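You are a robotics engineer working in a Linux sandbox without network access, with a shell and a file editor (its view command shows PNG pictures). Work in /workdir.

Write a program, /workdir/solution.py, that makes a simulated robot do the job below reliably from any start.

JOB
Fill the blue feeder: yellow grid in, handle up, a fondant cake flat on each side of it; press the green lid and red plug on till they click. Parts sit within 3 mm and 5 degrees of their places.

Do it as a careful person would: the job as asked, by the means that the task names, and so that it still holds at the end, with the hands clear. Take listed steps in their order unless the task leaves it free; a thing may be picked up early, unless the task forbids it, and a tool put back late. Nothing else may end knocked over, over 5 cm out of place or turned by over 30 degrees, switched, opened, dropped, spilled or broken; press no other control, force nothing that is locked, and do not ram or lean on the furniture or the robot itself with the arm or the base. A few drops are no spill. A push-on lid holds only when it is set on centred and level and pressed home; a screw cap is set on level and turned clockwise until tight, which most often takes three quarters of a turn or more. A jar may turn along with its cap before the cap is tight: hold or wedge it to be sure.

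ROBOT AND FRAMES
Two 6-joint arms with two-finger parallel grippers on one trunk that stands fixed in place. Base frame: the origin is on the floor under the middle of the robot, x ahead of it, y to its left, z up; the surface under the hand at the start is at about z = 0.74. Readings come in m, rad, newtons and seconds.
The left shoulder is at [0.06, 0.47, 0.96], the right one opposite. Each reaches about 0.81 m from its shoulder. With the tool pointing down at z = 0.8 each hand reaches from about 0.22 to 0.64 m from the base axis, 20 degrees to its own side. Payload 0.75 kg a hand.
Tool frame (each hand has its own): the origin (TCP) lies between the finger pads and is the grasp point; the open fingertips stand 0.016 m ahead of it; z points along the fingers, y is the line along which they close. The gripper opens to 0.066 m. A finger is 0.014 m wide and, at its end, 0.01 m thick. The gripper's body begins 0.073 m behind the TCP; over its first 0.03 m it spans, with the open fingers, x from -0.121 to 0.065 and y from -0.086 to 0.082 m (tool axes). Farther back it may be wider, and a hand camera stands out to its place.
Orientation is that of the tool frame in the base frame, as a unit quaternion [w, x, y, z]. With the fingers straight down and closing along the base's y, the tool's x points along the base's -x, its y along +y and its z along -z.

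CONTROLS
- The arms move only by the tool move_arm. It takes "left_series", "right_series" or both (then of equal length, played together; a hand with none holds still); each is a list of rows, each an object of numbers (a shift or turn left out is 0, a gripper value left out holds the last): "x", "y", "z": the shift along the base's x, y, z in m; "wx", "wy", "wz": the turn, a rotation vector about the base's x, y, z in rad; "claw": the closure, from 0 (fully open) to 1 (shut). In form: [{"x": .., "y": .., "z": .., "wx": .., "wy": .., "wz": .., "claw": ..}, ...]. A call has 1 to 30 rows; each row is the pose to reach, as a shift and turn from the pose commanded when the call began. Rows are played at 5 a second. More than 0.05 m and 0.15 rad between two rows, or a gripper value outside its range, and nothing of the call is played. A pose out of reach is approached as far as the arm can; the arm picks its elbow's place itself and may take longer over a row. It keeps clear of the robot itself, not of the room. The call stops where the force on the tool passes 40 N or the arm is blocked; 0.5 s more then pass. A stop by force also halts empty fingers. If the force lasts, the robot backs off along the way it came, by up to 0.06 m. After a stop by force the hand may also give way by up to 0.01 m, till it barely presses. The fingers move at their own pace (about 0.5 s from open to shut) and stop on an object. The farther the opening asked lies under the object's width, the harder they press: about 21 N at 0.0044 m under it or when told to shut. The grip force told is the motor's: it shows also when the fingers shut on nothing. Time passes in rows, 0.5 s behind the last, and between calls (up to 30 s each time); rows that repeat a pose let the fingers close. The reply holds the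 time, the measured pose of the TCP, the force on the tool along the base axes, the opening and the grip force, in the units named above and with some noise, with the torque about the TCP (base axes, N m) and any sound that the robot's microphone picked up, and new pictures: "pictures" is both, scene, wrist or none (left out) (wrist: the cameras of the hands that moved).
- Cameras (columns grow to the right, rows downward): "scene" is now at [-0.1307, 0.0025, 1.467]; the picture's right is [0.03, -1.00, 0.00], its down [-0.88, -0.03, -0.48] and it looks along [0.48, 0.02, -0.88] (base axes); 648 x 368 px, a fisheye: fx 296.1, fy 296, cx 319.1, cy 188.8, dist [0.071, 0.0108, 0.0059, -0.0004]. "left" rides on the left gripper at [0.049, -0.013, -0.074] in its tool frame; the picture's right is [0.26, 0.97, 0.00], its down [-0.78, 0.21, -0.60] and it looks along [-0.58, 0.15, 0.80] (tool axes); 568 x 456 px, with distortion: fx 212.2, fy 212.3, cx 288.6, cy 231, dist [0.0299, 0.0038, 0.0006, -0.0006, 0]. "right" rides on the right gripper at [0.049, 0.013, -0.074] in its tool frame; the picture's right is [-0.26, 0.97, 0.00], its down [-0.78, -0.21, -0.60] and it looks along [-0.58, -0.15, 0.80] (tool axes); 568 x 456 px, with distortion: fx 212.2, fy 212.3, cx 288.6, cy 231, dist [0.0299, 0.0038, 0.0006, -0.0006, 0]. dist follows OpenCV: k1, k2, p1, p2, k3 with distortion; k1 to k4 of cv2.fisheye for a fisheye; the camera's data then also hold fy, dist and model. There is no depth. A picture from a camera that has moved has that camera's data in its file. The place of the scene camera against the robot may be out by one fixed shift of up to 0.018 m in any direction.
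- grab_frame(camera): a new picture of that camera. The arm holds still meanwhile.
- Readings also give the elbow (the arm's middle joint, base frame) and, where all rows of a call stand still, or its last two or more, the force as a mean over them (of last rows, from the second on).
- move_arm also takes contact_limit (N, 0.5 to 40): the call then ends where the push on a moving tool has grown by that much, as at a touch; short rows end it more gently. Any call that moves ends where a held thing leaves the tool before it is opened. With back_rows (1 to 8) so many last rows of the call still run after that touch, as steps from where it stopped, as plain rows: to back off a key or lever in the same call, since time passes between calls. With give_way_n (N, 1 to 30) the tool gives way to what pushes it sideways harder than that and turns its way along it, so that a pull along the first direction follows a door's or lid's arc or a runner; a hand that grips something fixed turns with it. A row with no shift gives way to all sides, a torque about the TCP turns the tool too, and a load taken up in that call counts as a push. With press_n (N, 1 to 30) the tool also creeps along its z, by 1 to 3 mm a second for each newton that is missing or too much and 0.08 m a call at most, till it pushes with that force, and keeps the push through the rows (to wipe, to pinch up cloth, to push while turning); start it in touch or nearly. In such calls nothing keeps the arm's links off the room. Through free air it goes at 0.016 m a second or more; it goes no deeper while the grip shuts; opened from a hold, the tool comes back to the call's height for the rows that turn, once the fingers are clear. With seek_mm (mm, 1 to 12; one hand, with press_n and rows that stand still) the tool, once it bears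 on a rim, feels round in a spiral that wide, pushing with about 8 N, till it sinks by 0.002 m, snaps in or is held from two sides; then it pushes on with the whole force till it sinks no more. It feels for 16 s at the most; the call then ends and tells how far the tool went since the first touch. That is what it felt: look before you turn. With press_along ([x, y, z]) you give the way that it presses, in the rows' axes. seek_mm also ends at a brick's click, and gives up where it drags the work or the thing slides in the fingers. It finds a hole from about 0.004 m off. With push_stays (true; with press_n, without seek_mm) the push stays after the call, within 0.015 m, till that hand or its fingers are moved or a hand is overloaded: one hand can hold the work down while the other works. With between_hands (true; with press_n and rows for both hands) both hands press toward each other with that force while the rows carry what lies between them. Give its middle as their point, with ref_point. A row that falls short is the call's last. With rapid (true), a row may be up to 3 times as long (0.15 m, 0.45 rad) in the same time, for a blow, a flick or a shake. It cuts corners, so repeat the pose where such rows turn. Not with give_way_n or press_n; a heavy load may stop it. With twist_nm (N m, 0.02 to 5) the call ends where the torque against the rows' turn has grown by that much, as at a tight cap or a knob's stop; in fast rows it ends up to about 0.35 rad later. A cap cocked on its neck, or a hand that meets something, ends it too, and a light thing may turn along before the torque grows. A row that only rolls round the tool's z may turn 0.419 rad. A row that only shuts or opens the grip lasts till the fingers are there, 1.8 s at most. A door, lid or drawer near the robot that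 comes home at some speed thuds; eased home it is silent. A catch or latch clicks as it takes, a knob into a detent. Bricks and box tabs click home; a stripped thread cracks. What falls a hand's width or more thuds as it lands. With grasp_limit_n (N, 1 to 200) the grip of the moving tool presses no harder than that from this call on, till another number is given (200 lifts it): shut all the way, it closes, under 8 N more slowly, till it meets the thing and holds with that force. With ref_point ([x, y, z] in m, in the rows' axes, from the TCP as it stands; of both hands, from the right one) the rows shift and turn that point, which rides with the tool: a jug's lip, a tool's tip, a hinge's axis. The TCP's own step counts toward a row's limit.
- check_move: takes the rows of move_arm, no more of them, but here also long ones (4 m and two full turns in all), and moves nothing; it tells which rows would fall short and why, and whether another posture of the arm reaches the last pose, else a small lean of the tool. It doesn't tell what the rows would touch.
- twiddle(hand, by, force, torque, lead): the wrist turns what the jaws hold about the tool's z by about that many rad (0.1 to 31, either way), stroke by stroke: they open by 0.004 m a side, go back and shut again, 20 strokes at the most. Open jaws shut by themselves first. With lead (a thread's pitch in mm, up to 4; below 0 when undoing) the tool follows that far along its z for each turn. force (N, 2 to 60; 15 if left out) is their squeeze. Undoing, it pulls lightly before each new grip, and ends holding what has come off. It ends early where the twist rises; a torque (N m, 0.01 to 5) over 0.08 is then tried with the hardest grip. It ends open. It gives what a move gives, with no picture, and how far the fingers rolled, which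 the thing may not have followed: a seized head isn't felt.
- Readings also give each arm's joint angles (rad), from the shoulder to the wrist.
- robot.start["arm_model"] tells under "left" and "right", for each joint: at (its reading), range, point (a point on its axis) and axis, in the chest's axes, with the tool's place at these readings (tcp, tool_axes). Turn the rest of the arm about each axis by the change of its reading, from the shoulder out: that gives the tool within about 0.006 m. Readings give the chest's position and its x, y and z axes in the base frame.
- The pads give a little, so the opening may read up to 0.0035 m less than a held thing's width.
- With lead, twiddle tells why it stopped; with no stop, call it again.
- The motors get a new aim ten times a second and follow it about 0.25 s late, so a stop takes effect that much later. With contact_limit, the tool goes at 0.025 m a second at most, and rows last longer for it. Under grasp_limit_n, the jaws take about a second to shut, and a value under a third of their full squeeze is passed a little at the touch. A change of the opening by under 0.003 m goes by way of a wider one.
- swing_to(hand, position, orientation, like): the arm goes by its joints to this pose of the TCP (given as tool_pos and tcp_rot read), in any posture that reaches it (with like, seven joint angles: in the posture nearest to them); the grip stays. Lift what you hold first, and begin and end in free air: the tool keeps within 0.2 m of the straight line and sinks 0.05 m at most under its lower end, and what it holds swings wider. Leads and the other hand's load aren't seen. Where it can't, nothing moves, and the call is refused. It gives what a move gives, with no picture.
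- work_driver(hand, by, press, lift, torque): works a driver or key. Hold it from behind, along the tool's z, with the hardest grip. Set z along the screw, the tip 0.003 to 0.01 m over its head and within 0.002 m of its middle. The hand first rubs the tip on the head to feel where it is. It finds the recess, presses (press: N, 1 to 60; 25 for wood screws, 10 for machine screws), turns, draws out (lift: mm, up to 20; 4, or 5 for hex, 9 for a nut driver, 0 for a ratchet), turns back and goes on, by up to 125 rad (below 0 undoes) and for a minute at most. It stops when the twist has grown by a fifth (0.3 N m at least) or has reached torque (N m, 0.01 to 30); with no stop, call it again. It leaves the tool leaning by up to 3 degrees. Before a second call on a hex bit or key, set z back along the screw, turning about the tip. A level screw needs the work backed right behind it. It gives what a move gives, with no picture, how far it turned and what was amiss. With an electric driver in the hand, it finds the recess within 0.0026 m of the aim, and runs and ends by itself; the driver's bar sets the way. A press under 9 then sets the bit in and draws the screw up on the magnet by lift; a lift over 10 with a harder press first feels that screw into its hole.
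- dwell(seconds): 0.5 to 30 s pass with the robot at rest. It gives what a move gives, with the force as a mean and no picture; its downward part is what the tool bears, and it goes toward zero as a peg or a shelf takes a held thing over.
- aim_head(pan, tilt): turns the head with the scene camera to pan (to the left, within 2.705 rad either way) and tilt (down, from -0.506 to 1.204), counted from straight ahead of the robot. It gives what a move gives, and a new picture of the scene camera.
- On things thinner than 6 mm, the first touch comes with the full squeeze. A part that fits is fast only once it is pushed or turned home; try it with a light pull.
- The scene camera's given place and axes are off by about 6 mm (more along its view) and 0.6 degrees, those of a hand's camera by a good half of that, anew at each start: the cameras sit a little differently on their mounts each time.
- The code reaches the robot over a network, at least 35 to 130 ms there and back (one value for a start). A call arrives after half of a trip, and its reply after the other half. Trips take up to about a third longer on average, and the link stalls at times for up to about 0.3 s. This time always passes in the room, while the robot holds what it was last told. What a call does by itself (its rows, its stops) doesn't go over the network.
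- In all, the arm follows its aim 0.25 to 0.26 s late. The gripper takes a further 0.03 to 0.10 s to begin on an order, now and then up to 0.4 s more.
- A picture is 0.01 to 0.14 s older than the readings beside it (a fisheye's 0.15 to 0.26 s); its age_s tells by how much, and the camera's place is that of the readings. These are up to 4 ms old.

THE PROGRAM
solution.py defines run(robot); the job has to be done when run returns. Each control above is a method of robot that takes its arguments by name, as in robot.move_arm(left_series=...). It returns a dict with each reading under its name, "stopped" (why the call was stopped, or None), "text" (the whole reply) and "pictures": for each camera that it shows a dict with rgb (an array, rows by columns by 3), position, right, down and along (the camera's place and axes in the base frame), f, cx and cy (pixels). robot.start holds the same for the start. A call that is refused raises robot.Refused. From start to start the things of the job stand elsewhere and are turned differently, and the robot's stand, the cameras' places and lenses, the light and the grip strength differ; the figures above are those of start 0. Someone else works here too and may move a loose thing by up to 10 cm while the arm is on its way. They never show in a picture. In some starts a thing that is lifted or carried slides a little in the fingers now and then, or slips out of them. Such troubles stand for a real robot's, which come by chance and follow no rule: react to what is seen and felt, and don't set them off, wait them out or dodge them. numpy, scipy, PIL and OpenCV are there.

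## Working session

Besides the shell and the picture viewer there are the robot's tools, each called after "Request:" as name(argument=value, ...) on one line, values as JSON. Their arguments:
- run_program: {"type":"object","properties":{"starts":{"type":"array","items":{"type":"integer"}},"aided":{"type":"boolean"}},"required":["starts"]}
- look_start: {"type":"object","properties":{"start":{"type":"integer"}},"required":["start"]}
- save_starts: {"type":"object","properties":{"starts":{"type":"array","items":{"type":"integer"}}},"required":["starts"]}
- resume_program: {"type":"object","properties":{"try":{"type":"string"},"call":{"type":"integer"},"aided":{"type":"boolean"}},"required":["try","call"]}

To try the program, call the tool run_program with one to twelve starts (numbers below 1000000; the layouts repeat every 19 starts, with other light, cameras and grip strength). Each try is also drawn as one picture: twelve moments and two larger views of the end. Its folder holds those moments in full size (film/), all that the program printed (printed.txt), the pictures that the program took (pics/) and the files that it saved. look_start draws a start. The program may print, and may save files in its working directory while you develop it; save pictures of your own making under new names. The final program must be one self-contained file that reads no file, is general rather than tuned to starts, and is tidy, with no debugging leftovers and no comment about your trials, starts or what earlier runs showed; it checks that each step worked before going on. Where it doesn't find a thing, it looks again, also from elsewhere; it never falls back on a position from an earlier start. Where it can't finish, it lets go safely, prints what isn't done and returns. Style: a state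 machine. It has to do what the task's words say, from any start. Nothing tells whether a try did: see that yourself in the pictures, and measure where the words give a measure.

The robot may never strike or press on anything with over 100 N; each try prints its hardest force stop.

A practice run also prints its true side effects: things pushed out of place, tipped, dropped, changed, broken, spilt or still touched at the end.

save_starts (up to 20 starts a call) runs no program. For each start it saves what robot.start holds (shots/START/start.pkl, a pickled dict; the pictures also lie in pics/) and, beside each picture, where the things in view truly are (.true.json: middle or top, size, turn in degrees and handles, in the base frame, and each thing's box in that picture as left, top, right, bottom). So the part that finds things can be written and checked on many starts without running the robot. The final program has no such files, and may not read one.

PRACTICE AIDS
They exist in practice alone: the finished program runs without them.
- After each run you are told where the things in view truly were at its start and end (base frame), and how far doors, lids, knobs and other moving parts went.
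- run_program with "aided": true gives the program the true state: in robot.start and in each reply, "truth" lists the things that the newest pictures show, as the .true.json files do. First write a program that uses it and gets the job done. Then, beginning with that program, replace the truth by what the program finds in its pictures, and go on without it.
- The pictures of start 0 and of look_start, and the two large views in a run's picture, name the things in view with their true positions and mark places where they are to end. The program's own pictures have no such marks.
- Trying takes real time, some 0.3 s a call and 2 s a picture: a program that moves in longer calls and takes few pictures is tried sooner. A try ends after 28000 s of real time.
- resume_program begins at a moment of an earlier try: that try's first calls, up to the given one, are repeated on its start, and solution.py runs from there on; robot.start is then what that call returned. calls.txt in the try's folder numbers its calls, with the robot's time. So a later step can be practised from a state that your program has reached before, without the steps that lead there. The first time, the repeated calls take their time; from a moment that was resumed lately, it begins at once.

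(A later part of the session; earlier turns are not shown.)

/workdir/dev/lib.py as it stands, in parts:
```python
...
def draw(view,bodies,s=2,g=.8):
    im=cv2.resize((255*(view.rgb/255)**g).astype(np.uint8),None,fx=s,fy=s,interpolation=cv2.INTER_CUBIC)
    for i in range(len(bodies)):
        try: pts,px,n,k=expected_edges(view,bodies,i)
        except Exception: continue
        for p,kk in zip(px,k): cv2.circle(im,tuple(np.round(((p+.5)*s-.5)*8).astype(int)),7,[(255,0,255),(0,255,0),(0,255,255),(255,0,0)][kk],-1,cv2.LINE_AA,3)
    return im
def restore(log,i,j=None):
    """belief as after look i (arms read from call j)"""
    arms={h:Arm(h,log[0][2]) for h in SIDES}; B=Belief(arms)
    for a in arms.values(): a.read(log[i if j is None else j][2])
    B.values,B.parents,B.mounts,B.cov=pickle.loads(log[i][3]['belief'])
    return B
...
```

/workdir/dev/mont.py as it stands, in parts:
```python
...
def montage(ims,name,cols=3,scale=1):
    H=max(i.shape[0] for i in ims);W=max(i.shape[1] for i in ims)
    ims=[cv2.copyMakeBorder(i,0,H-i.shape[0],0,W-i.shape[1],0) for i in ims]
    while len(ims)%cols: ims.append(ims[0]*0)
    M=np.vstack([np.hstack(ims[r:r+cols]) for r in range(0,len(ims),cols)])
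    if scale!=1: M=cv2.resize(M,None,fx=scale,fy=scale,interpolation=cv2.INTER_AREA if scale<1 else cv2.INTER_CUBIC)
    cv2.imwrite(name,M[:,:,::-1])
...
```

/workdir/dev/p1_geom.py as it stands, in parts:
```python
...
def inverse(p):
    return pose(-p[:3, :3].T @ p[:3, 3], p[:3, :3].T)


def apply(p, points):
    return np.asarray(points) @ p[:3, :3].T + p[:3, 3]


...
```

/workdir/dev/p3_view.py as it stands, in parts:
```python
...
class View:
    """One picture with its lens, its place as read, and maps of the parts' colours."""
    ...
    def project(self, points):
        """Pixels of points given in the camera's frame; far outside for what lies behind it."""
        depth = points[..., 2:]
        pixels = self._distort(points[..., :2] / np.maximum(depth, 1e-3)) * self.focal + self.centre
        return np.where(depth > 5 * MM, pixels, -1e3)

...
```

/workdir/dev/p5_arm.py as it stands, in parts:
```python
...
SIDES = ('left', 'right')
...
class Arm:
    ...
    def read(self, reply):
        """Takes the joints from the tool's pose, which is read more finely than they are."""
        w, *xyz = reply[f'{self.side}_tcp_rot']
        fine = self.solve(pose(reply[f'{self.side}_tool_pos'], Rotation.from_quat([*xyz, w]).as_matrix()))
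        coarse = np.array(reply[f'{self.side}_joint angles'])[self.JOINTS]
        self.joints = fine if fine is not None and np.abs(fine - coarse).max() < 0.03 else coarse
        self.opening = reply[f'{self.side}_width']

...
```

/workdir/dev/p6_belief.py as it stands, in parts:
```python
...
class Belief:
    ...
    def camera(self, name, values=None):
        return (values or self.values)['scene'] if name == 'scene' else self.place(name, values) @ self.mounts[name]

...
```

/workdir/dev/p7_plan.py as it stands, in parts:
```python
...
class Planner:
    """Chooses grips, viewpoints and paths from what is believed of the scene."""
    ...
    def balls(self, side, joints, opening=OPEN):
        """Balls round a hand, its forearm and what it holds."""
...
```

Request:
run_program(starts=[206,212,213,214,215,216,217,218], aided=true)

```text
start 206: the program ran to its end; ended at 550 s after 277 calls; force stops 0; side effects: none; picture: runs/040_start206/film.png
truly, at the start (base frame, m): fondant feeder middle [0.471, 0.065, 0.767], turned -72.0 degrees; bee grid middle [0.416, 0.218, 0.762], turned -90.0 degrees; fondant cake middle [0.412, 0.389, 0.759], turned -153.0 degrees; fondant cake middle [0.531, 0.343, 0.759], turned -105.0 degrees; feeder lid middle [0.459, -0.095, 0.754], turned -86.0 degrees; vent plug middle [0.485, -0.204, 0.751], turned -117.0 degrees; kitchen scale middle [0.44, -0.335, 0.749], turned -90.0 degrees; marker pen middle [0.63, 0.13, 0.749], turned -82.0 degrees; kitchen scale tare button middle [0.364, -0.39, 0.759], slid to -0.0 (shut 0.0, open 0.002); silicone spatula middle [0.66, 0.36, 0.746], turned -86.0 degrees; top wax paper sheet middle [0.714, -0.193, 0.741]; middle wax paper sheet middle [0.713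, -0.195, 0.741]; bottom wax paper sheet middle [0.712, -0.197, 0.74]
truly, at the end (base frame, m): fondant feeder middle [0.471, 0.067, 0.767], turned -72.0 degrees; feeder lid middle [0.471, 0.067, 0.8], turned -72.0 degrees; vent plug middle [0.471, 0.067, 0.817], turned 11.0 degrees; kitchen scale tare button middle [0.364, -0.39, 0.759], slid to -0.0 (shut 0.0, open 0.002); kitchen scale middle [0.44, -0.335, 0.749], turned -90.0 degrees; wire bow middle [0.648, 0.7, 0.75], turned -90.0 degrees
truly, parts that move: kitchen scale tare button slides from 0 (shut) to 2 (open) mm: -0 at the start, -0 to -0 on the way, -0 at the end; opened carton front flap turns from 0 (shut) to 150 (open) degrees: -0 at the start, -0 to -0 on the way, -0 at the end; opened carton left flap turns from 0 (shut) to 150 (open) degrees: -0 at the start, -0 to -0 on the way, -0 at the end
carry: the grid hasn't come above its place
approach: the second cake isn't where it was
The feeder is filled and shut.
t 550.2  grid [1.0 0.7 0.7 0.1 0.4 -0.1] TRUE 1.3 0.6 z767 yaw0 feeder [470, 67, 767];  first cake [-1.7 -0.2 -0.0 0.0 0.0 -0.0] TRUE -0.5 -0.8 z766 yaw0 feeder [470, 67, 767];  first cake [-1.1 -1.1 -0.0 0.0 0.1 -0.2] TRUE -0.5 -0.8 z766 yaw-1 feeder [470, 67, 767];  first cake [-0.2 -0.2 0.0 0.0 0.1 -0.2] TRUE 0.7 -0.2 z766 yaw-1 feeder [470, 67, 767];  second cake [0.6 -0.5 -0.1 -0.1 -0.0 0.0] TRUE 0.2 -0.1 z766 yaw0 feeder [470, 67, 767];  review [] [0.3 -0.5 -0.0 0.0 0.1 -0.4] 0.5;  lid [-0.0 -0.2 0.1 0.0 0.1 0.2] TRUE 0.0 0.0 z800 yaw0 feeder [470, 67, 767];  plug [-0.1 0.3 -0.8 0.1 0.2 0.0] TRUE 0.0 0.0 z817 yaw84 feeder [471, 67, 800]

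start 212: the program ran to its end; ended at 405 s after 208 calls; force stops 0; side effects: none; picture: runs/040_start212/film.png
truly, at the start (base frame, m): fondant feeder middle [0.383, -0.11, 0.767], turned -90.0 degrees; bee grid middle [0.432, 0.067, 0.762], turned 0.0 degrees; fondant cake middle [0.394, 0.173, 0.759], turned 2.0 degrees; fondant cake middle [0.4, 0.311, 0.759], turned -171.0 degrees; feeder lid middle [0.382, -0.25, 0.754], turned -93.0 degrees; vent plug middle [0.46, -0.363, 0.751], turned -169.0 degrees; marker pen middle [0.58, -0.02, 0.749], turned -82.0 degrees; kitchen scale middle [0.39, -0.485, 0.749], turned -90.0 degrees; silicone spatula middle [0.61, 0.21, 0.746], turned -86.0 degrees; kitchen scale tare button middle [0.314, -0.54, 0.759], slid to -0.0 (shut 0.0, open 0.002)
truly, at the end (base frame, m): fondant feeder middle [0.384, -0.11, 0.767], turned -90.0 degrees; feeder lid middle [0.384, -0.11, 0.8], turned -89.0 degrees; vent plug middle [0.384, -0.11, 0.817], turned -118.0 degrees; kitchen scale tare button middle [0.314, -0.54, 0.759], slid to -0.0 (shut 0.0, open 0.002); kitchen scale middle [0.39, -0.485, 0.749], turned -90.0 degrees; wire bow middle [0.598, 0.55, 0.75], turned -90.0 degrees
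truly, parts that move: kitchen scale tare button slides from 0 (shut) to 2 (open) mm: -0 at the start, -0 to -0 on the way, -0 at the end; opened carton front flap turns from 0 (shut) to 150 (open) degrees: -0 at the start, -0 to -0 on the way, -0 at the end; opened carton left flap turns from 0 (shut) to 150 (open) degrees: -0 at the start, -0 to -0 on the way, -0 at the end
The feeder is filled and shut.
t 404.7  grid [-0.4 -0.4 0.5 -0.0 0.3 -0.1] TRUE -1.0 0.0 z767 yaw0 feeder [384, -110, 767];  second cake [-1.1 -0.6 -0.2 -0.0 -0.0 -0.1] TRUE -0.0 -0.5 z766 yaw0 feeder [384, -110, 767];  first cake [-0.0 0.3 -0.2 0.0 0.0 0.5] TRUE 0.0 0.5 z766 yaw1 feeder [384, -110, 767];  review [] [-0.8 -0.6 -0.4 0.0 0.0 0.3] 0.82;  lid [-0.7 -0.0 0.7 -0.1 0.2 0.2] TRUE 0.0 0.0 z800 yaw1 feeder [384, -110, 767];  plug [-0.0 0.1 -1.2 0.4 0.1 -0.0] TRUE 0.0 0.0 z817 yaw-29 feeder [384, -110, 800]

start 213: the program ran to its end; ended at 467 s after 274 calls; force stops 0; side effects: none; picture: runs/040_start213/film.png
truly, at the start (base frame, m): fondant feeder middle [0.419, 0.012, 0.767], turned -93.0 degrees; bee grid middle [0.523, 0.155, 0.762], turned -90.0 degrees; fondant cake middle [0.42, 0.363, 0.759], turned 105.0 degrees; fondant cake middle [0.562, 0.28, 0.759], turned 105.0 degrees; feeder lid middle [0.464, -0.129, 0.754], turned -90.0 degrees; vent plug middle [0.427, -0.232, 0.751], turned -2.0 degrees; kitchen scale middle [0.44, -0.385, 0.749], turned -90.0 degrees; kitchen scale tare button middle [0.364, -0.44, 0.759], slid to -0.0 (shut 0.0, open 0.002); silicone spatula middle [0.66, 0.31, 0.746], turned -86.0 degrees; marker pen middle [0.63, 0.08, 0.749], turned -82.0 degrees
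truly, at the end (base frame, m): fondant feeder middle [0.418, 0.013, 0.767], turned -94.0 degrees; feeder lid middle [0.418, 0.013, 0.8], turned -93.0 degrees; vent plug middle [0.418, 0.013, 0.817], turned 164.0 degrees; kitchen scale tare button middle [0.364, -0.44, 0.759], slid to -0.0 (shut 0.0, open 0.002); kitchen scale middle [0.44, -0.385, 0.749], turned -90.0 degrees; wire bow middle [0.648, 0.65, 0.75], turned -90.0 degrees
truly, parts that move: kitchen scale tare button slides from 0 (shut) to 2 (open) mm: -0 at the start, -0 to -0 on the way, -0 at the end; opened carton left flap turns from 0 (shut) to 150 (open) degrees: -0 at the start, -0 to -0 on the way, -0 at the end; opened carton front flap turns from 0 (shut) to 150 (open) degrees: -0 at the start, -0 to -0 on the way, -0 at the end
The feeder is filled and shut.
t 466.7  grid [-0.8 0.6 1.1 0.5 -0.2 -0.0] TRUE -1.1 0.9 z767 yaw0 feeder [418, 13, 767];  second cake [-2.6 -3.0 -0.1 0.1 0.0 -2.4] TRUE -2.5 -2.6 z766 yaw-3 feeder [418, 13, 767];  second cake [0.9 0.5 -0.1 0.1 0.1 -0.6] TRUE 1.3 1.6 z766 yaw-1 feeder [418, 13, 767];  first cake [1.2 -1.0 -0.0 -0.0 -0.0 0.1] TRUE 0.7 -0.5 z766 yaw0 feeder [418, 13, 767];  first cake [-0.6 0.2 -0.1 -0.0 -0.0 0.2] TRUE -1.4 1.4 z766 yaw0 feeder [418, 13, 767];  review [] [1.3 0.9 -0.2 0.1 0.1 -0.7] 1.18;  lid [-0.2 0.2 1.6 -0.2 -0.2 0.6] TRUE 0.0 0.0 z800 yaw1 feeder [418, 13, 767];  plug [-0.1 0.5 -1.0 0.1 0.4 0.0] TRUE 0.0 0.0 z817 yaw77 feeder [418, 13, 800]

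start 214: the program ran to its end; ended at 442 s after 231 calls; force stops 1, the hardest at 40 N; side effects: none; picture: runs/040_start214/film.png
truly, at the start (base frame, m): fondant feeder middle [0.478, 0.01, 0.767], turned -98.0 degrees; bee grid middle [0.492, 0.149, 0.762], turned -90.0 degrees; fondant cake middle [0.557, 0.332, 0.759], turned 92.0 degrees; fondant cake middle [0.458, 0.385, 0.759], turned 77.0 degrees; feeder lid middle [0.447, -0.153, 0.754], turned -92.0 degrees; vent plug middle [0.588, -0.132, 0.751], turned 100.0 degrees; marker pen middle [0.63, 0.08, 0.749], turned -82.0 degrees; kitchen scale middle [0.44, -0.385, 0.749], turned -90.0 degrees; silicone spatula middle [0.66, 0.31, 0.746], turned -86.0 degrees; kitchen scale tare button middle [0.364, -0.44, 0.759], slid to -0.0 (shut 0.0, open 0.002)
truly, at the end (base frame, m): fondant feeder middle [0.476, 0.01, 0.767], turned -98.0 degrees; feeder lid middle [0.476, 0.01, 0.8], turned -98.0 degrees; vent plug middle [0.476, 0.01, 0.817], turned 119.0 degrees; kitchen scale tare button middle [0.364, -0.44, 0.759], slid to -0.0 (shut 0.0, open 0.002); kitchen scale middle [0.44, -0.385, 0.749], turned -90.0 degrees; wire bow middle [0.648, 0.65, 0.75], turned -90.0 degrees
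truly, parts that move: kitchen scale tare button slides from 0 (shut) to 2 (open) mm: -0 at the start, -0 to -0 on the way, -0 at the end; opened carton front flap turns from 0 (shut) to 150 (open) degrees: -0 at the start, -0 to -0 on the way, -0 at the end; opened carton left flap turns from 0 (shut) to 150 (open) degrees: -0 at the start, -0 to -0 on the way, -0 at the end
approach: the grid isn't where it was
align: stopped in row 3 (left hand): the force on the tool passed its limit at 40 N (the readings are from after the stop); the commanded pose is now the measured one
The feeder is filled and shut.
t 442.1  grid [-0.4 -0.9 0.5 -0.0 -0.0 -0.0] TRUE -0.9 -1.1 z767 yaw-0 feeder [478, 10, 767];  first cake [0.3 0.0 -0.2 0.0 -0.0 -0.1] TRUE 0.6 -0.1 z766 yaw0 feeder [478, 10, 767];  second cake [1.4 -0.0 -0.3 0.0 0.0 -0.3] TRUE 0.4 0.2 z766 yaw0 feeder [478, 10, 767];  review [] [1.2 0.4 -0.3 0.0 -0.1 0.1] 0.88;  lid [0.4 -0.0 0.7 -0.1 -0.3 -0.0] TRUE 0.0 0.0 z800 yaw0 feeder [477, 10, 767];  plug [0.1 -0.3 -1.1 -0.0 -0.1 0.0] TRUE 0.0 0.0 z817 yaw37 feeder [476, 10, 800]

start 215: the program ran to its end; ended at 484 s after 271 calls; force stops 0; side effects: none; picture: runs/040_start215/film.png
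truly, at the start (base frame, m): fondant feeder middle [0.391, 0.103, 0.767], turned -104.0 degrees; bee grid middle [0.381, 0.271, 0.762], turned -89.0 degrees; fondant cake middle [0.414, 0.38, 0.759], turned -171.0 degrees; fondant cake middle [0.522, 0.236, 0.759], turned -88.0 degrees; feeder lid middle [0.426, -0.051, 0.754], turned -88.0 degrees; vent plug middle [0.33, -0.16, 0.751], turned -42.0 degrees; silicone spatula middle [0.61, 0.41, 0.746], turned -86.0 degrees; marker pen middle [0.58, 0.18, 0.749], turned -82.0 degrees; kitchen scale middle [0.39, -0.285, 0.749], turned -90.0 degrees; kitchen scale tare button middle [0.314, -0.34, 0.759], slid to -0.0 (shut 0.0, open 0.002)
truly, at the end (base frame, m): fondant feeder middle [0.388, 0.104, 0.767], turned -105.0 degrees; feeder lid middle [0.388, 0.104, 0.8], turned -105.0 degrees; vent plug middle [0.388, 0.104, 0.817], turned -176.0 degrees; kitchen scale tare button middle [0.314, -0.34, 0.759], slid to -0.0 (shut 0.0, open 0.002); kitchen scale middle [0.39, -0.285, 0.749], turned -90.0 degrees; wire bow middle [0.598, 0.75, 0.75], turned -90.0 degrees; silicone spatula middle [0.61, 0.41, 0.746], turned -86.0 degrees
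truly, parts that move: kitchen scale tare button slides from 0 (shut) to 2 (open) mm: -0 at the start, -0 to -0 on the way, -0 at the end; opened carton front flap turns from 0 (shut) to 150 (open) degrees: -0 at the start, -0 to -0 on the way, -0 at the end; opened carton left flap turns from 0 (shut) to 150 (open) degrees: -0 at the start, -0 to -0 on the way, -0 at the end
carry: the grid hasn't come above its place
The feeder is filled and shut.
t 483.5  grid [0.9 0.8 0.8 0.4 -0.1 0.0] TRUE 1.0 0.2 z767 yaw0 feeder [387, 104, 767];  second cake [-0.1 4.7 -0.0 -0.0 -0.1 1.3] TRUE -0.7 4.4 z766 yaw1 feeder [387, 104, 767];  second cake [0.9 1.0 -0.1 0.0 -0.0 0.4] TRUE 0.3 0.5 z766 yaw0 feeder [387, 104, 767];  first cake [0.5 -4.0 -0.1 -0.0 -0.0 0.8] TRUE -0.5 -3.7 z766 yaw0 feeder [387, 104, 767];  first cake [0.8 1.1 -0.1 -0.0 -0.0 -0.4] TRUE -0.7 1.4 z766 yaw-1 feeder [387, 104, 767];  review [] [1.2 0.3 -0.1 0.1 -0.0 0.3] 0.87;  lid [-0.6 0.3 1.2 -0.5 -0.1 -0.3] TRUE 0.0 0.0 z800 yaw0 feeder [388, 104, 767];  plug [-0.1 0.0 -0.7 -0.1 0.2 0.0] TRUE 0.0 0.0 z817 yaw-71 feeder [388, 104, 800]

start 216: the program ran to its end; ended at 462 s after 237 calls; force stops 2, the hardest at 40 N; side effects: none; picture: runs/040_start216/film.png
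truly, at the start (base frame, m): fondant feeder middle [0.438, 0.093, 0.767], turned -94.0 degrees; bee grid middle [0.52, 0.274, 0.762], turned -99.0 degrees; fondant cake middle [0.374, 0.357, 0.759], turned 3.0 degrees; fondant cake middle [0.516, 0.387, 0.759], turned 10.0 degrees; feeder lid middle [0.432, -0.049, 0.754], turned -92.0 degrees; vent plug middle [0.412, -0.159, 0.751], turned 69.0 degrees; kitchen scale middle [0.44, -0.285, 0.749], turned -90.0 degrees; kitchen scale tare button middle [0.364, -0.34, 0.759], slid to -0.0 (shut 0.0, open 0.002); marker pen middle [0.63, 0.18, 0.749], turned -82.0 degrees; silicone spatula middle [0.66, 0.41, 0.746], turned -86.0 degrees
truly, at the end (base frame, m): fondant feeder middle [0.438, 0.093, 0.767], turned -94.0 degrees; feeder lid middle [0.438, 0.093, 0.8], turned -94.0 degrees; vent plug middle [0.438, 0.093, 0.817], turned -25.0 degrees; kitchen scale tare button middle [0.364, -0.34, 0.759], slid to -0.0 (shut 0.0, open 0.002); kitchen scale middle [0.44, -0.285, 0.749], turned -90.0 degrees; wire bow middle [0.648, 0.75, 0.75], turned -90.0 degrees; silicone spatula middle [0.66, 0.41, 0.746], turned -86.0 degrees
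truly, parts that move: kitchen scale tare button slides from 0 (shut) to 2 (open) mm: -0 at the start, -0 to -0 on the way, -0 at the end; opened carton front flap turns from 0 (shut) to 150 (open) degrees: -0 at the start, -0 to -0 on the way, -0 at the end; opened carton left flap turns from 0 (shut) to 150 (open) degrees: -0 at the start, -0 to -0 on the way, -0 at the end
carry: stopped in row 5 (left hand): the force on the tool passed its limit at 40 N (the readings are from after the stop) (hand on the other arm); the commanded pose is now the measured one
recover: stopped in row 12 (left hand): the force on the tool passed its limit at 40 N (the readings are from after the stop) (hand on the other arm); the commanded pose is now the measured one
The feeder is filled and shut.
t 461.6  grid [0.3 0.3 0.7 -0.3 -0.3 -0.0] TRUE 0.0 0.0 z767 yaw0 feeder [438, 93, 767];  second cake [0.9 -2.1 -0.1 0.0 0.0 0.1] TRUE 1.0 -2.4 z766 yaw0 feeder [438, 93, 767];  second cake [0.7 0.9 -0.1 0.0 0.0 -0.1] TRUE 1.8 0.7 z766 yaw0 feeder [438, 93, 767];  first cake [0.4 0.2 -0.1 -0.0 0.0 -0.5] TRUE 0.2 0.4 z766 yaw0 feeder [438, 93, 767];  review [] [1.3 0.9 -0.2 0.0 -0.1 -0.1] 1.17;  lid [-0.2 0.5 1.1 -0.4 -0.2 -0.3] TRUE 0.0 0.0 z800 yaw0 feeder [438, 93, 767];  plug [0.1 -0.3 -0.9 0.0 -0.3 0.0] TRUE 0.0 0.0 z817 yaw69 feeder [438, 93, 800]

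start 217: the program ran to its end; ended at 433 s after 267 calls; force stops 0; side effects: none; picture: runs/040_start217/film.png
truly, at the start (base frame, m): fondant feeder middle [0.515, 0.052, 0.767], turned -95.0 degrees; bee grid middle [0.49, 0.234, 0.762], turned -89.0 degrees; fondant cake middle [0.624, 0.274, 0.759], turned 81.0 degrees; fondant cake middle [0.536, 0.387, 0.759], turned -176.0 degrees; feeder lid middle [0.501, -0.106, 0.754], turned -88.0 degrees; vent plug middle [0.611, -0.113, 0.751], turned 104.0 degrees; marker pen middle [0.68, 0.13, 0.749], turned -82.0 degrees; silicone spatula middle [0.71, 0.36, 0.746], turned -86.0 degrees
truly, at the end (base frame, m): fondant feeder middle [0.513, 0.055, 0.767], turned -95.0 degrees; feeder lid middle [0.513, 0.055, 0.8], turned -95.0 degrees; vent plug middle [0.513, 0.055, 0.817], turned 90.0 degrees; kitchen scale middle [0.49, -0.335, 0.749], turned -90.0 degrees; wire bow middle [0.698, 0.7, 0.75], turned -90.0 degrees
truly, parts that move: kitchen scale tare button slides from 0 (shut) to 2 (open) mm: -0 at the start, -0 to -0 on the way, -0 at the end; opened carton front flap turns from 0 (shut) to 150 (open) degrees: -0 at the start, -0 to -0 on the way, -0 at the end; opened carton left flap turns from 0 (shut) to 150 (open) degrees: -0 at the start, -0 to -0 on the way, -0 at the end
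The feeder is filled and shut.
t 433.2  grid [-0.3 -1.1 0.9 -0.0 -0.2 0.1] TRUE 0.0 0.0 z767 yaw0 feeder [513, 54, 767];  first cake [4.5 0.2 -0.2 0.0 0.1 -0.1] TRUE 4.3 -0.0 z766 yaw0 feeder [512, 55, 767];  first cake [0.7 0.3 -0.2 0.0 0.0 0.3] TRUE 1.3 -0.3 z766 yaw0 feeder [512, 55, 767];  second cake [-0.2 0.4 -0.3 0.0 0.1 -0.4] TRUE -1.3 0.3 z766 yaw0 feeder [512, 55, 767];  review [] [1.6 -0.0 -0.4 0.0 -0.0 0.4] 1.06;  lid [0.6 0.3 0.6 -0.1 -0.3 0.0] TRUE 0.0 0.0 z800 yaw0 feeder [513, 56, 767];  plug [-0.0 0.0 -0.9 -0.4 0.0 -0.0] TRUE 0.0 0.0 z817 yaw5 feeder [513, 55, 800]

start 218: the program ran to its end; ended at 432 s after 234 calls; force stops 0; side effects: none; picture: runs/040_start218/film.png
truly, at the start (base frame, m): fondant feeder middle [0.481, 0.046, 0.767], turned -85.0 degrees; bee grid middle [0.491, 0.2, 0.762], turned -88.0 degrees; fondant cake middle [0.399, 0.346, 0.759], turned 6.0 degrees; fondant cake middle [0.531, 0.35, 0.759], turned -3.0 degrees; feeder lid middle [0.412, -0.105, 0.754], turned -89.0 degrees; vent plug middle [0.536, -0.134, 0.751], turned -158.0 degrees
truly, at the end (base frame, m): fondant feeder middle [0.479, 0.047, 0.767], turned -85.0 degrees; feeder lid middle [0.479, 0.047, 0.8], turned -85.0 degrees; vent plug middle [0.479, 0.047, 0.817], turned -102.0 degrees; kitchen scale tare button middle [0.364, -0.39, 0.759], slid to -0.0 (shut 0.0, open 0.002); kitchen scale middle [0.44, -0.335, 0.749], turned -90.0 degrees; wire bow middle [0.648, 0.7, 0.75], turned -90.0 degrees; silicone spatula middle [0.66, 0.36, 0.746], turned -86.0 degrees
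truly, parts that move: kitchen scale tare button slides from 0 (shut) to 2 (open) mm: -0 at the start, -0 to -0 on the way, -0 at the end; opened carton front flap turns from 0 (shut) to 150 (open) degrees: -0 at the start, -0 to -0 on the way, -0 at the end; opened carton left flap turns from 0 (shut) to 150 (open) degrees: -0 at the start, -0 to -0 on the way, -0 at the end
The feeder is filled and shut.
t 431.6  grid [-1.0 -0.3 0.9 0.2 -0.0 -0.2] TRUE -1.0 0.1 z767 yaw0 feeder [481, 46, 767];  first cake [-0.2 -0.9 -0.2 -0.0 0.1 -0.2] TRUE 0.2 -0.6 z766 yaw0 feeder [481, 46, 767];  second cake [-2.0 -1.2 -0.1 0.0 -0.0 -0.2] TRUE -1.4 -1.3 z766 yaw0 feeder [481, 46, 767];  second cake [-0.2 -0.1 -0.1 0.0 -0.1 -0.2] TRUE 0.7 -0.4 z766 yaw-1 feeder [481, 46, 767];  review [] [-0.5 -0.5 -0.4 0.0 0.2 -0.0] 0.56;  lid [0.2 0.1 0.1 -0.0 -0.1 0.2] TRUE 0.0 0.0 z800 yaw0 feeder [480, 48, 767];  plug [-0.0 0.2 -1.0 0.1 0.2 0.0] TRUE 0.0 0.0 z817 yaw-17 feeder [479, 47, 800]
```

```bash
cd /workdir; grep -n -B22 -A22 "TROUBLE stopped" runs/040_start216/trace.txt | cut -c1-230 | head -90; echo ======; grep -n -B16 -A16 "TROUBLE stopped" runs/040_start214/trace.txt | cut -c1-230; cat dev/q.py
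```

```text
101-150 == check first cake
102-151    see r:feed 0.91/217/1  r:firs 0.89/79/0  s:feed 0.81/175/1  s:firs 0.87/47/0  l:feed 0.96/246/0  l:firs 0.94/90/3
103-151 FINAL offset first cake [0.4 0.2 -0.1 -0.0 0.0 -0.5] TRUE 0.2 0.4 z766 yaw0 feeder [438, 93, 767]
104-151 == review first cake
105-152    see r:seco 0.91/56/2  s:seco 0.89/47/0  l:seco 0.91/81/3
106-152 FINAL offset review [] [1.3 0.9 -0.2 0.0 -0.1 -0.1] 1.17
107-152 == choose first cake
108-152 plan lid left 3.7 tilt 25 skew 0 seating 0
109-152 == approach lid
110-157    see l:lid 0.90/197/3
111-157 == reach lid
112-159    see l:lid 0.84/174/1
113-164    steer 0.8/13 2.4/12 1.2/4 0.4/2 0.6/-1 [0.1 0.8 -0.9 0.2 0.0 0.2]
114-165    see l:lid 0.75/138/0
115-165    grip error [-0.1 0.6 -0.9 0.2 0.1 0.2]
116-165 == grasp lid
117-166    width 0.0362
118-168    see l:lid 0.81/138/0
119-168    in hand [-1.3 0.3 -0.7 0.0 -0.7 0.3]
120-168 == carry lid
121-171    see r:feed 0.82/253/3  s:feed 0.80/144/1  l:feed 0.86/32/2
122-172    TEXT stopped in row 5 (left hand): the force on the tool passed its limit at 40 N (the readings are from after the stop) (hand on the other arm); the commanded pose is now the measured one
123:172 TROUBLE stopped in row 5 (left hand): the force on the tool passed its limit at 40 N (the readings are from after the stop) (hand on the other arm); the commanded pose is now the measured one
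124-172 == recover lid
125-173    TEXT stopped in row 12 (left hand): the force on the tool passed its limit at 40 N (the readings are from after the stop) (hand on the other arm); the commanded pose is now the measured one
126:173 TROUBLE stopped in row 12 (left hand): the force on the tool passed its limit at 40 N (the readings are from after the stop) (hand on the other arm); the commanded pose is now the measured one
127-173 == recover lid
128-175    see l:lid 0.77/138/0
129-175 == carry lid
130-177    see r:feed 0.78/207/2  s:feed 0.80/169/1  l:feed 0.71/12/-1
131-179    see l:lid 0.75/140/0  r:lid 0.92/288/2  r:feed 0.86/219/1  s:lid 0.94/117/1  s:feed 0.78/105/0  l:feed -
132-179    offset [1.7 3.4 42.8 -0.1 0.3 -0.5] in hand [-1.4 0.2 -0.6 0.1 -0.7 0.4] TRUE 2.9 2.2 z841 yaw0 feeder [438, 93, 767]
133-179 == align lid
134-185    steer 1.5/18 1.5/14 0.9/10 1.9/5 0.7/2 1.0/1 [0.7 0.1 0.5 0.2 -0.2 0.3]
135-186    see l:lid 0.83/142/1  r:lid 0.64/211/0  r:feed 0.76/152/1  s:lid 0.90/107/2  s:feed 0.93/69/0  l:feed -
136-186    offset [0.3 -0.3 14.9 -0.1 -0.2 0.3] in hand [-1.4 0.2 -0.6 0.1 -0.7 0.4] TRUE 0.1 -1.0 z813 yaw0 feeder [438, 93, 767]
137-186 == lower lid
138-189    steer 0.7/13 2.2/10 1.5/5 0.6/1 [-0.5 -0.1 1.4 0.3 -0.4 0.2]
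139-190    see l:lid 0.83/145/0  r:lid 0.92/279/0  r:feed 0.95/124/0  s:lid 0.87/100/1  s:feed 0.92/59/0  l:feed -
140-190    offset [-0.6 0.9 2.9 -0.4 -0.0 -0.2] in hand [-1.4 0.2 -0.6 0.3 -0.9 0.6] TRUE 0.0 0.0 z801 yaw0 feeder [438, 93, 767]
141-190 == press lid
142-191    TEXT heard: snap
143-191    press 16 [0.0, 0.1, 22.8] [0.438, 0.0977, 0.8147]
144-192 == release lid
145-194 == check lid
146-195    see r:feed 0.95/121/0  r:lid 0.91/314/1  s:feed 0.92/59/0  s:lid 0.92/144/1  l:feed 0.00/0/-1  l:lid 0.88/203/1
147-195 FINAL offset lid [-0.2 0.5 1.1 -0.4 -0.2 -0.3] TRUE 0.0 0.0 z800 yaw0 feeder [438, 93, 767]
148-195 == choose lid
======
80-102    see l:seco 0.93/75/5
81-102 == reach second cake
82-104    see l:seco 0.78/98/5
83-108    steer 1.7/15 1.3/13 0.3/8 1.7/4 0.3/-0 [-0.2 0.4 -0.1 -0.7 -0.1 0.2]
84-109    see l:seco 0.93/106/2
85-109    grip error [0.1 0.8 -1.0 -0.8 0.0 0.1]
86-109 == grasp second cake
87-110    width 0.0416
88-112    see l:seco 0.89/107/0
89-112    in hand [-0.4 0.1 -1.1 -0.0 -1.2 0.1]
90-112 == carry second cake
91-114    see r:feed 0.98/212/2  s:feed 0.78/154/2  l:feed -
92-118    see l:seco 0.82/97/0  r:seco 0.89/122/3  r:feed 0.96/148/4  s:seco 0.78/60/0  s:feed 0.74/112/1  l:feed 0.80/55/4
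93-118    offset [-0.2 -1.3 65.4 3.2 -1.7 -0.2] in hand [-0.6 0.3 -1.2 0.0 -1.2 0.0] TRUE -1.2 -3.0 z830 yaw-1 feeder [478, 10, 767]
94-118 == align second cake
95-119    TEXT stopped in row 3 (left hand): the force on the tool passed its limit at 40 N (the readings are from after the stop); the commanded pose is now the measured one
96:119 TROUBLE stopped in row 3 (left hand): the force on the tool passed its limit at 40 N (the readings are from after the stop); the commanded pose is now the measured one
97-119 == recover second cake
98-121    see l:seco 0.68/79/1
99-121 == carry second cake
100-123    see r:feed 0.91/262/2  s:feed 0.92/140/6  l:feed 0.82/44/0
101-125    see l:seco 0.82/102/0  r:seco 0.87/126/2  r:feed 0.91/239/1  s:seco 0.68/44/1  s:feed 0.89/125/4  l:feed 0.82/59/1
102-125    offset [0.4 2.2 73.1 0.4 -0.1 -0.4] in hand [0.4 0.3 1.3 0.1 -2.3 -0.0] TRUE 0.1 2.2 z838 yaw-1 feeder [478, 10, 767]
103-125 == align second cake
104-132    steer 1.5/19 1.2/16 0.7/17 0.6/14 0.5/9 0.4/7 0.5/4 0.4/1 [0.4 -0.5 1.0 -0.4 -0.7 -0.0]
105-133    see l:seco 0.80/95/0  r:seco 0.85/111/1  r:feed 0.88/227/3  s:seco 0.78/63/0  s:feed 0.91/125/2  l:feed 0.84/77/1
106-133    offset [-0.8 -0.3 55.1 -0.7 0.4 -0.1] in hand [0.5 0.3 1.3 0.1 -2.3 -0.0] TRUE -0.6 0.1 z820 yaw0 feeder [478, 10, 767]
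107-133 == lower_cake second cake
108-142    steer 0.8/31 0.8/28 0.2/23 1.4/19 1.4/16 1.0/9 1.6/6 0.7/3 2.6/-3 0.8/0 [0.4 -0.5 0.0 -0.5 -0.9 -0.3]
109-143    see l:seco 0.75/71/1  r:seco 0.71/69/2  r:feed 0.91/233/0  s:seco 0.77/20/-1  s:feed 0.88/130/2  l:feed 0.81/85/1
110-143    offset [-0.8 -2.3 23.9 -1.2 0.4 -0.0] in hand [0.5 0.3 1.2 0.1 -2.2 -0.0] TRUE -0.4 -1.9 z789 yaw0 feeder [478, 10, 767]
111-143    tips 3.8 off 3.34
112-144    steer 3.3/-0 0.7/-2 [0.4 0.6 -1.6 -0.1 -0.6 0.1]
exec(open('/workdir/dev/lib.py').read())
log=pickle.load(open(f'runs/{sys.argv[1]}/log.pkl','rb')); side=sys.argv[4]
for i in range(int(sys.argv[2]),int(sys.argv[3])+1):
    n,kw,r,ex=log[i]; rows=kw.get(side+'_series') or []
    print(i,n,len(rows),'t%.1f'%r['t'],'F',r[side+'_contact_force'],'p',r[side+'_tool_pos'],'q',np.array(r[side+'_joint angles'])[[0,1,3,4,5,6]],'w',r[side+'_width'],{k:round(v,4) for k,v in rows[-1].items()} if rows and '-r' in sys.argv else '')
```

View /workdir/runs/040_start216/film.png

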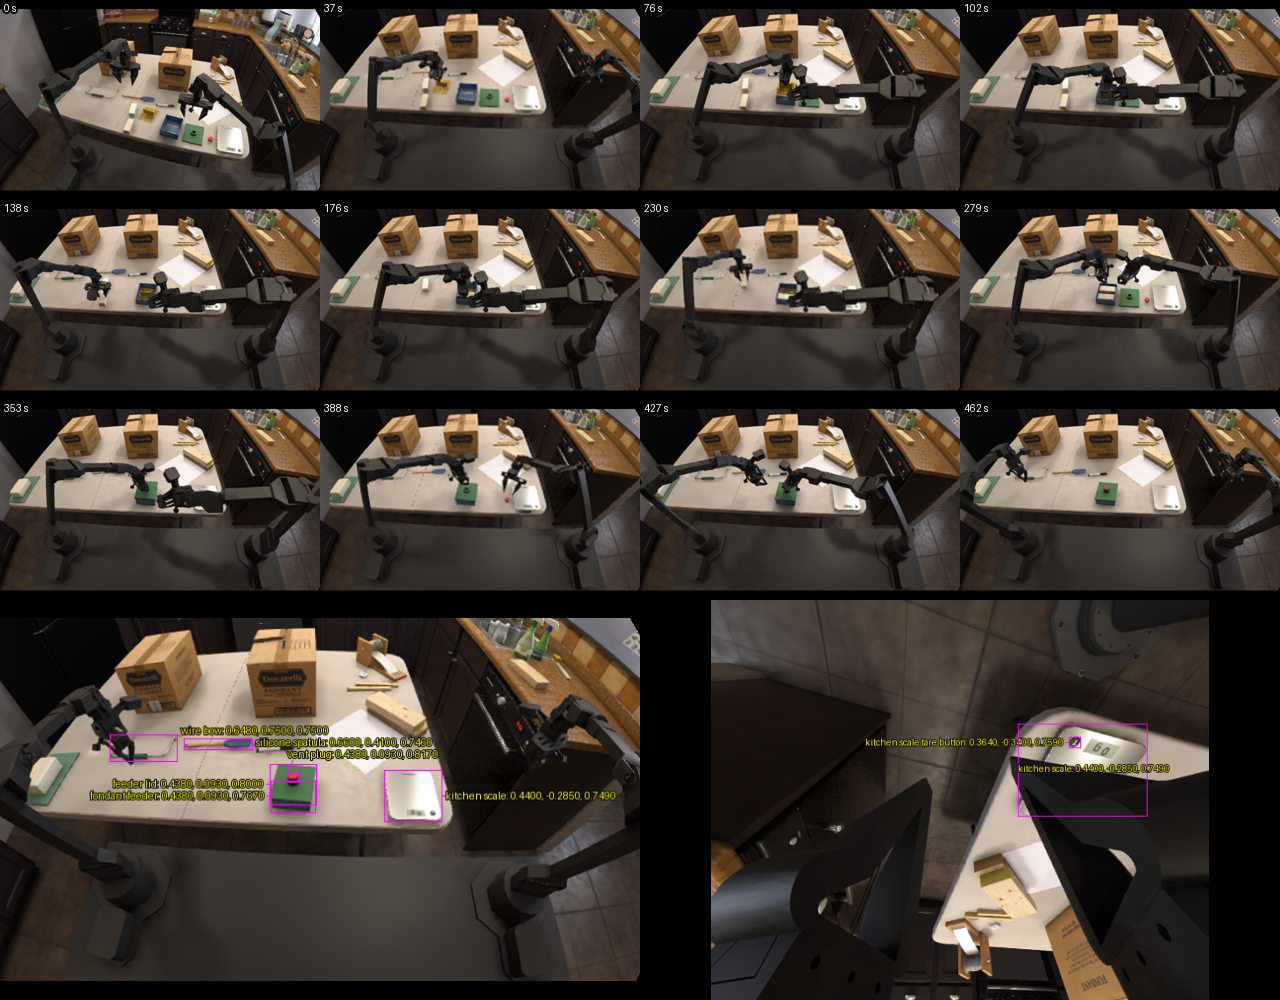

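```bash
cd /workdir; python3 dev/q.py 040_start216 168 179 left; python3 dev/q.py 040_start216 168 179 right; cat > dev/t29.py <<'EOF'
exec(open('/workdir/dev/lib.py').read())
# balls drawn over the scene picture; gaps along calls
log=pickle.load(open(f'runs/{sys.argv[1]}/log.pkl','rb')); i=int(sys.argv[2])
B=restore(log,i); B.lost=log[i][3]['lost']; P=Planner(B)
ims=[]
for c,p in log[i][2]['pictures'].items():
    v=View(p); s=3 if c=='scene' else 1.5; im=draw(v,[],s,.55)
    for h,col in (('left',(255,0,0)),('right',(0,255,0))):
        if h==c: continue
        b=P.balls(h,B.arms[h].joints,B.arms[h].opening); q=apply(inverse(B.camera(c)),b[:,:3])
        for u,r,z in zip(v.project(q),b[:,3],np.linalg.norm(q,axis=1)): cv2.circle(im,tuple((u*s).astype(int)),int(r/z*v.focal[0]*s)+1,col,1)
    if c=='scene': im=im[150:834,550:1402]
    ims.append(lab(im,c))
montage(ims,'my/a.png',2)
for j in range(i,int(sys.argv[3])+1):
    for a in B.arms.values(): a.read(log[j][2])
    L,R=(P.balls(h,B.arms[h].joints) for h in SIDES)
    D=np.linalg.norm(L[:,None,:3]-R[:,:3],axis=2)-L[:,3:]-R[:,3]; k=np.unravel_index(D.argmin(),D.shape); print(j,round(D.min()*1e3),k,L[k[0]]*1e3,R[k[1]]*1e3)
EOF
python3 dev/t29.py 040_start216 171 175
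```

```text
168 move_arm 1 t313.4 F [0.3, -1.3, -6.0] p [0.4312, -0.0445, 0.7981] q [ 0.92  0.92  1.05  0.11  0.75 -0.17] w 0.0363 
169 move_arm 0 t321.1 F [2.6, -3.2, -5.3] p [0.4322, -0.0463, 0.8027] q [ 0.92  0.91  1.04  0.11  0.75 -0.17] w 0.0363 
170 move_arm 0 t325.6 F [3.2, -4.8, -4.1] p [0.4324, -0.0467, 0.8044] q [ 0.92  0.91  1.04  0.11  0.75 -0.17] w 0.0363 
171 move_arm 1 t326.5 F [1.8, -3.7, -5.3] p [0.4325, -0.0468, 0.8047] q [ 0.92  0.91  1.04  0.11  0.75 -0.17] w 0.0363 
172 move_arm 30 t329.2 F [3.4, -2.7, -0.3] p [0.4343, -0.0467, 0.808] q [ 0.92  0.91  1.04  0.11  0.75 -0.19] w 0.0363 
173 move_arm 12 t332.2 F [6.9, -6.7, 1.8] p [0.4332, -0.0332, 0.8243] q [ 0.91  0.9   0.96  0.08  0.94 -0.18] w 0.0363 
174 move_arm 10 t334.9 F [1.1, -0.8, -6.7] p [0.433, -0.0339, 0.8823] q [ 0.91  0.85  0.85  0.07  1.11 -0.17] w 0.0363 
175 move_arm 1 t335.8 F [1.5, -2.5, -6.2] p [0.433, -0.0342, 0.883] q [ 0.91  0.85  0.85  0.07  1.11 -0.17] w 0.0363 
176 move_arm 0 t338.3 F [2.6, -2.5, -5.6] p [0.4333, -0.0344, 0.8845] q [ 0.91  0.85  0.85  0.07  1.11 -0.17] w 0.0363 
177 move_arm 1 t339.2 F [1.6, -2.4, -5.2] p [0.4334, -0.0345, 0.885] q [ 0.91  0.85  0.85  0.07  1.11 -0.17] w 0.0363 
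178 move_arm 16 t343.9 F [10.1, -8.1, -4.0] p [0.4352, 0.0997, 0.8587] q [ 0.71  0.49  1.64  0.31  0.63 -0.56] w 0.0366 
179 move_arm 1 t344.8 F [9.2, -7.8, -3.9] p [0.4352, 0.0998, 0.8588] q [ 0.71  0.49  1.64  0.31  0.63 -0.56] w 0.0366 
168 move_arm 0 t313.4 F [3.7, -0.6, -0.1] p [0.3521, -0.546, 1.003] q [-0.24 -0.16  1.94 -0.02  1.37 -0.83] w 0.066 
169 move_arm 30 t321.1 F [-3.4, -6.1, 0.0] p [0.4025, -0.1331, 1.0363] q [ 0.98  0.06  1.79 -0.75  0.81  0.9 ] w 0.066 
170 move_arm 19 t325.6 F [-1.9, -8.6, 0.2] p [0.3068, 0.0062, 0.9259] q [ 1.28  0.38  1.71 -0.93  0.67  1.33] w 0.066 
171 move_arm 1 t326.5 F [-2.1, -7.4, 1.7] p [0.3069, 0.0063, 0.9259] q [ 1.28  0.38  1.71 -0.93  0.67  1.33] w 0.066 
172 move_arm 0 t329.2 F [-0.3, -4.1, 0.2] p [0.307, 0.0076, 0.9273] q [ 1.28  0.38  1.7  -0.93  0.67  1.32] w 0.066 
173 move_arm 0 t332.2 F [-1.1, 2.7, -4.2] p [0.3072, 0.0114, 0.9362] q [ 1.28  0.38  1.7  -0.95  0.67  1.31] w 0.0659 
174 move_arm 0 t334.9 F [-0.4, 3.4, -1.7] p [0.3074, 0.0116, 0.9368] q [ 1.28  0.37  1.7  -0.95  0.67  1.3 ] w 0.066 
175 move_arm 0 t335.8 F [0.8, 2.8, -0.8] p [0.3074, 0.0116, 0.937] q [ 1.28  0.37  1.7  -0.95  0.67  1.3 ] w 0.066 
176 move_arm 7 t338.3 F [2.9, 9.0, -2.1] p [0.2689, -0.0181, 0.9724] q [ 1.35  0.21  1.8  -0.88  0.75  1.32] w 0.066 
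177 move_arm 1 t339.2 F [2.6, 8.9, -2.2] p [0.2689, -0.0182, 0.9724] q [ 1.35  0.21  1.8  -0.88  0.75  1.32] w 0.066 
178 move_arm 0 t343.9 F [2.5, 7.5, -2.8] p [0.2686, -0.0189, 0.9727] q [ 1.35  0.21  1.8  -0.88  0.75  1.32] w 0.066 
179 move_arm 1 t344.8 F [1.6, 7.7, -2.4] p [0.2686, -0.019, 0.9728] q [ 1.35  0.21  1.81 -0.88  0.75  1.32] w 0.066 
171 29 (np.int64(6), np.int64(0)) [360.62 -44.22 887.23  20.  ] [322.35 -35.36 930.95  10.  ]
172 28 (np.int64(6), np.int64(0)) [361.69 -43.08 889.85  20.  ] [322.77 -33.95 932.49  10.  ]
173 22 (np.int64(6), np.int64(0)) [364.24 -36.03 909.74  20.  ] [323.77 -29.88 941.66  10.  ]
174 19 (np.int64(6), np.int64(0)) [364.5  -36.86 968.53  20.  ] [324.13 -29.63 942.33  10.  ]
175 19 (np.int64(6), np.int64(0)) [364.49 -37.15 969.23  20.  ] [324.13 -29.63 942.53  10.  ]
```

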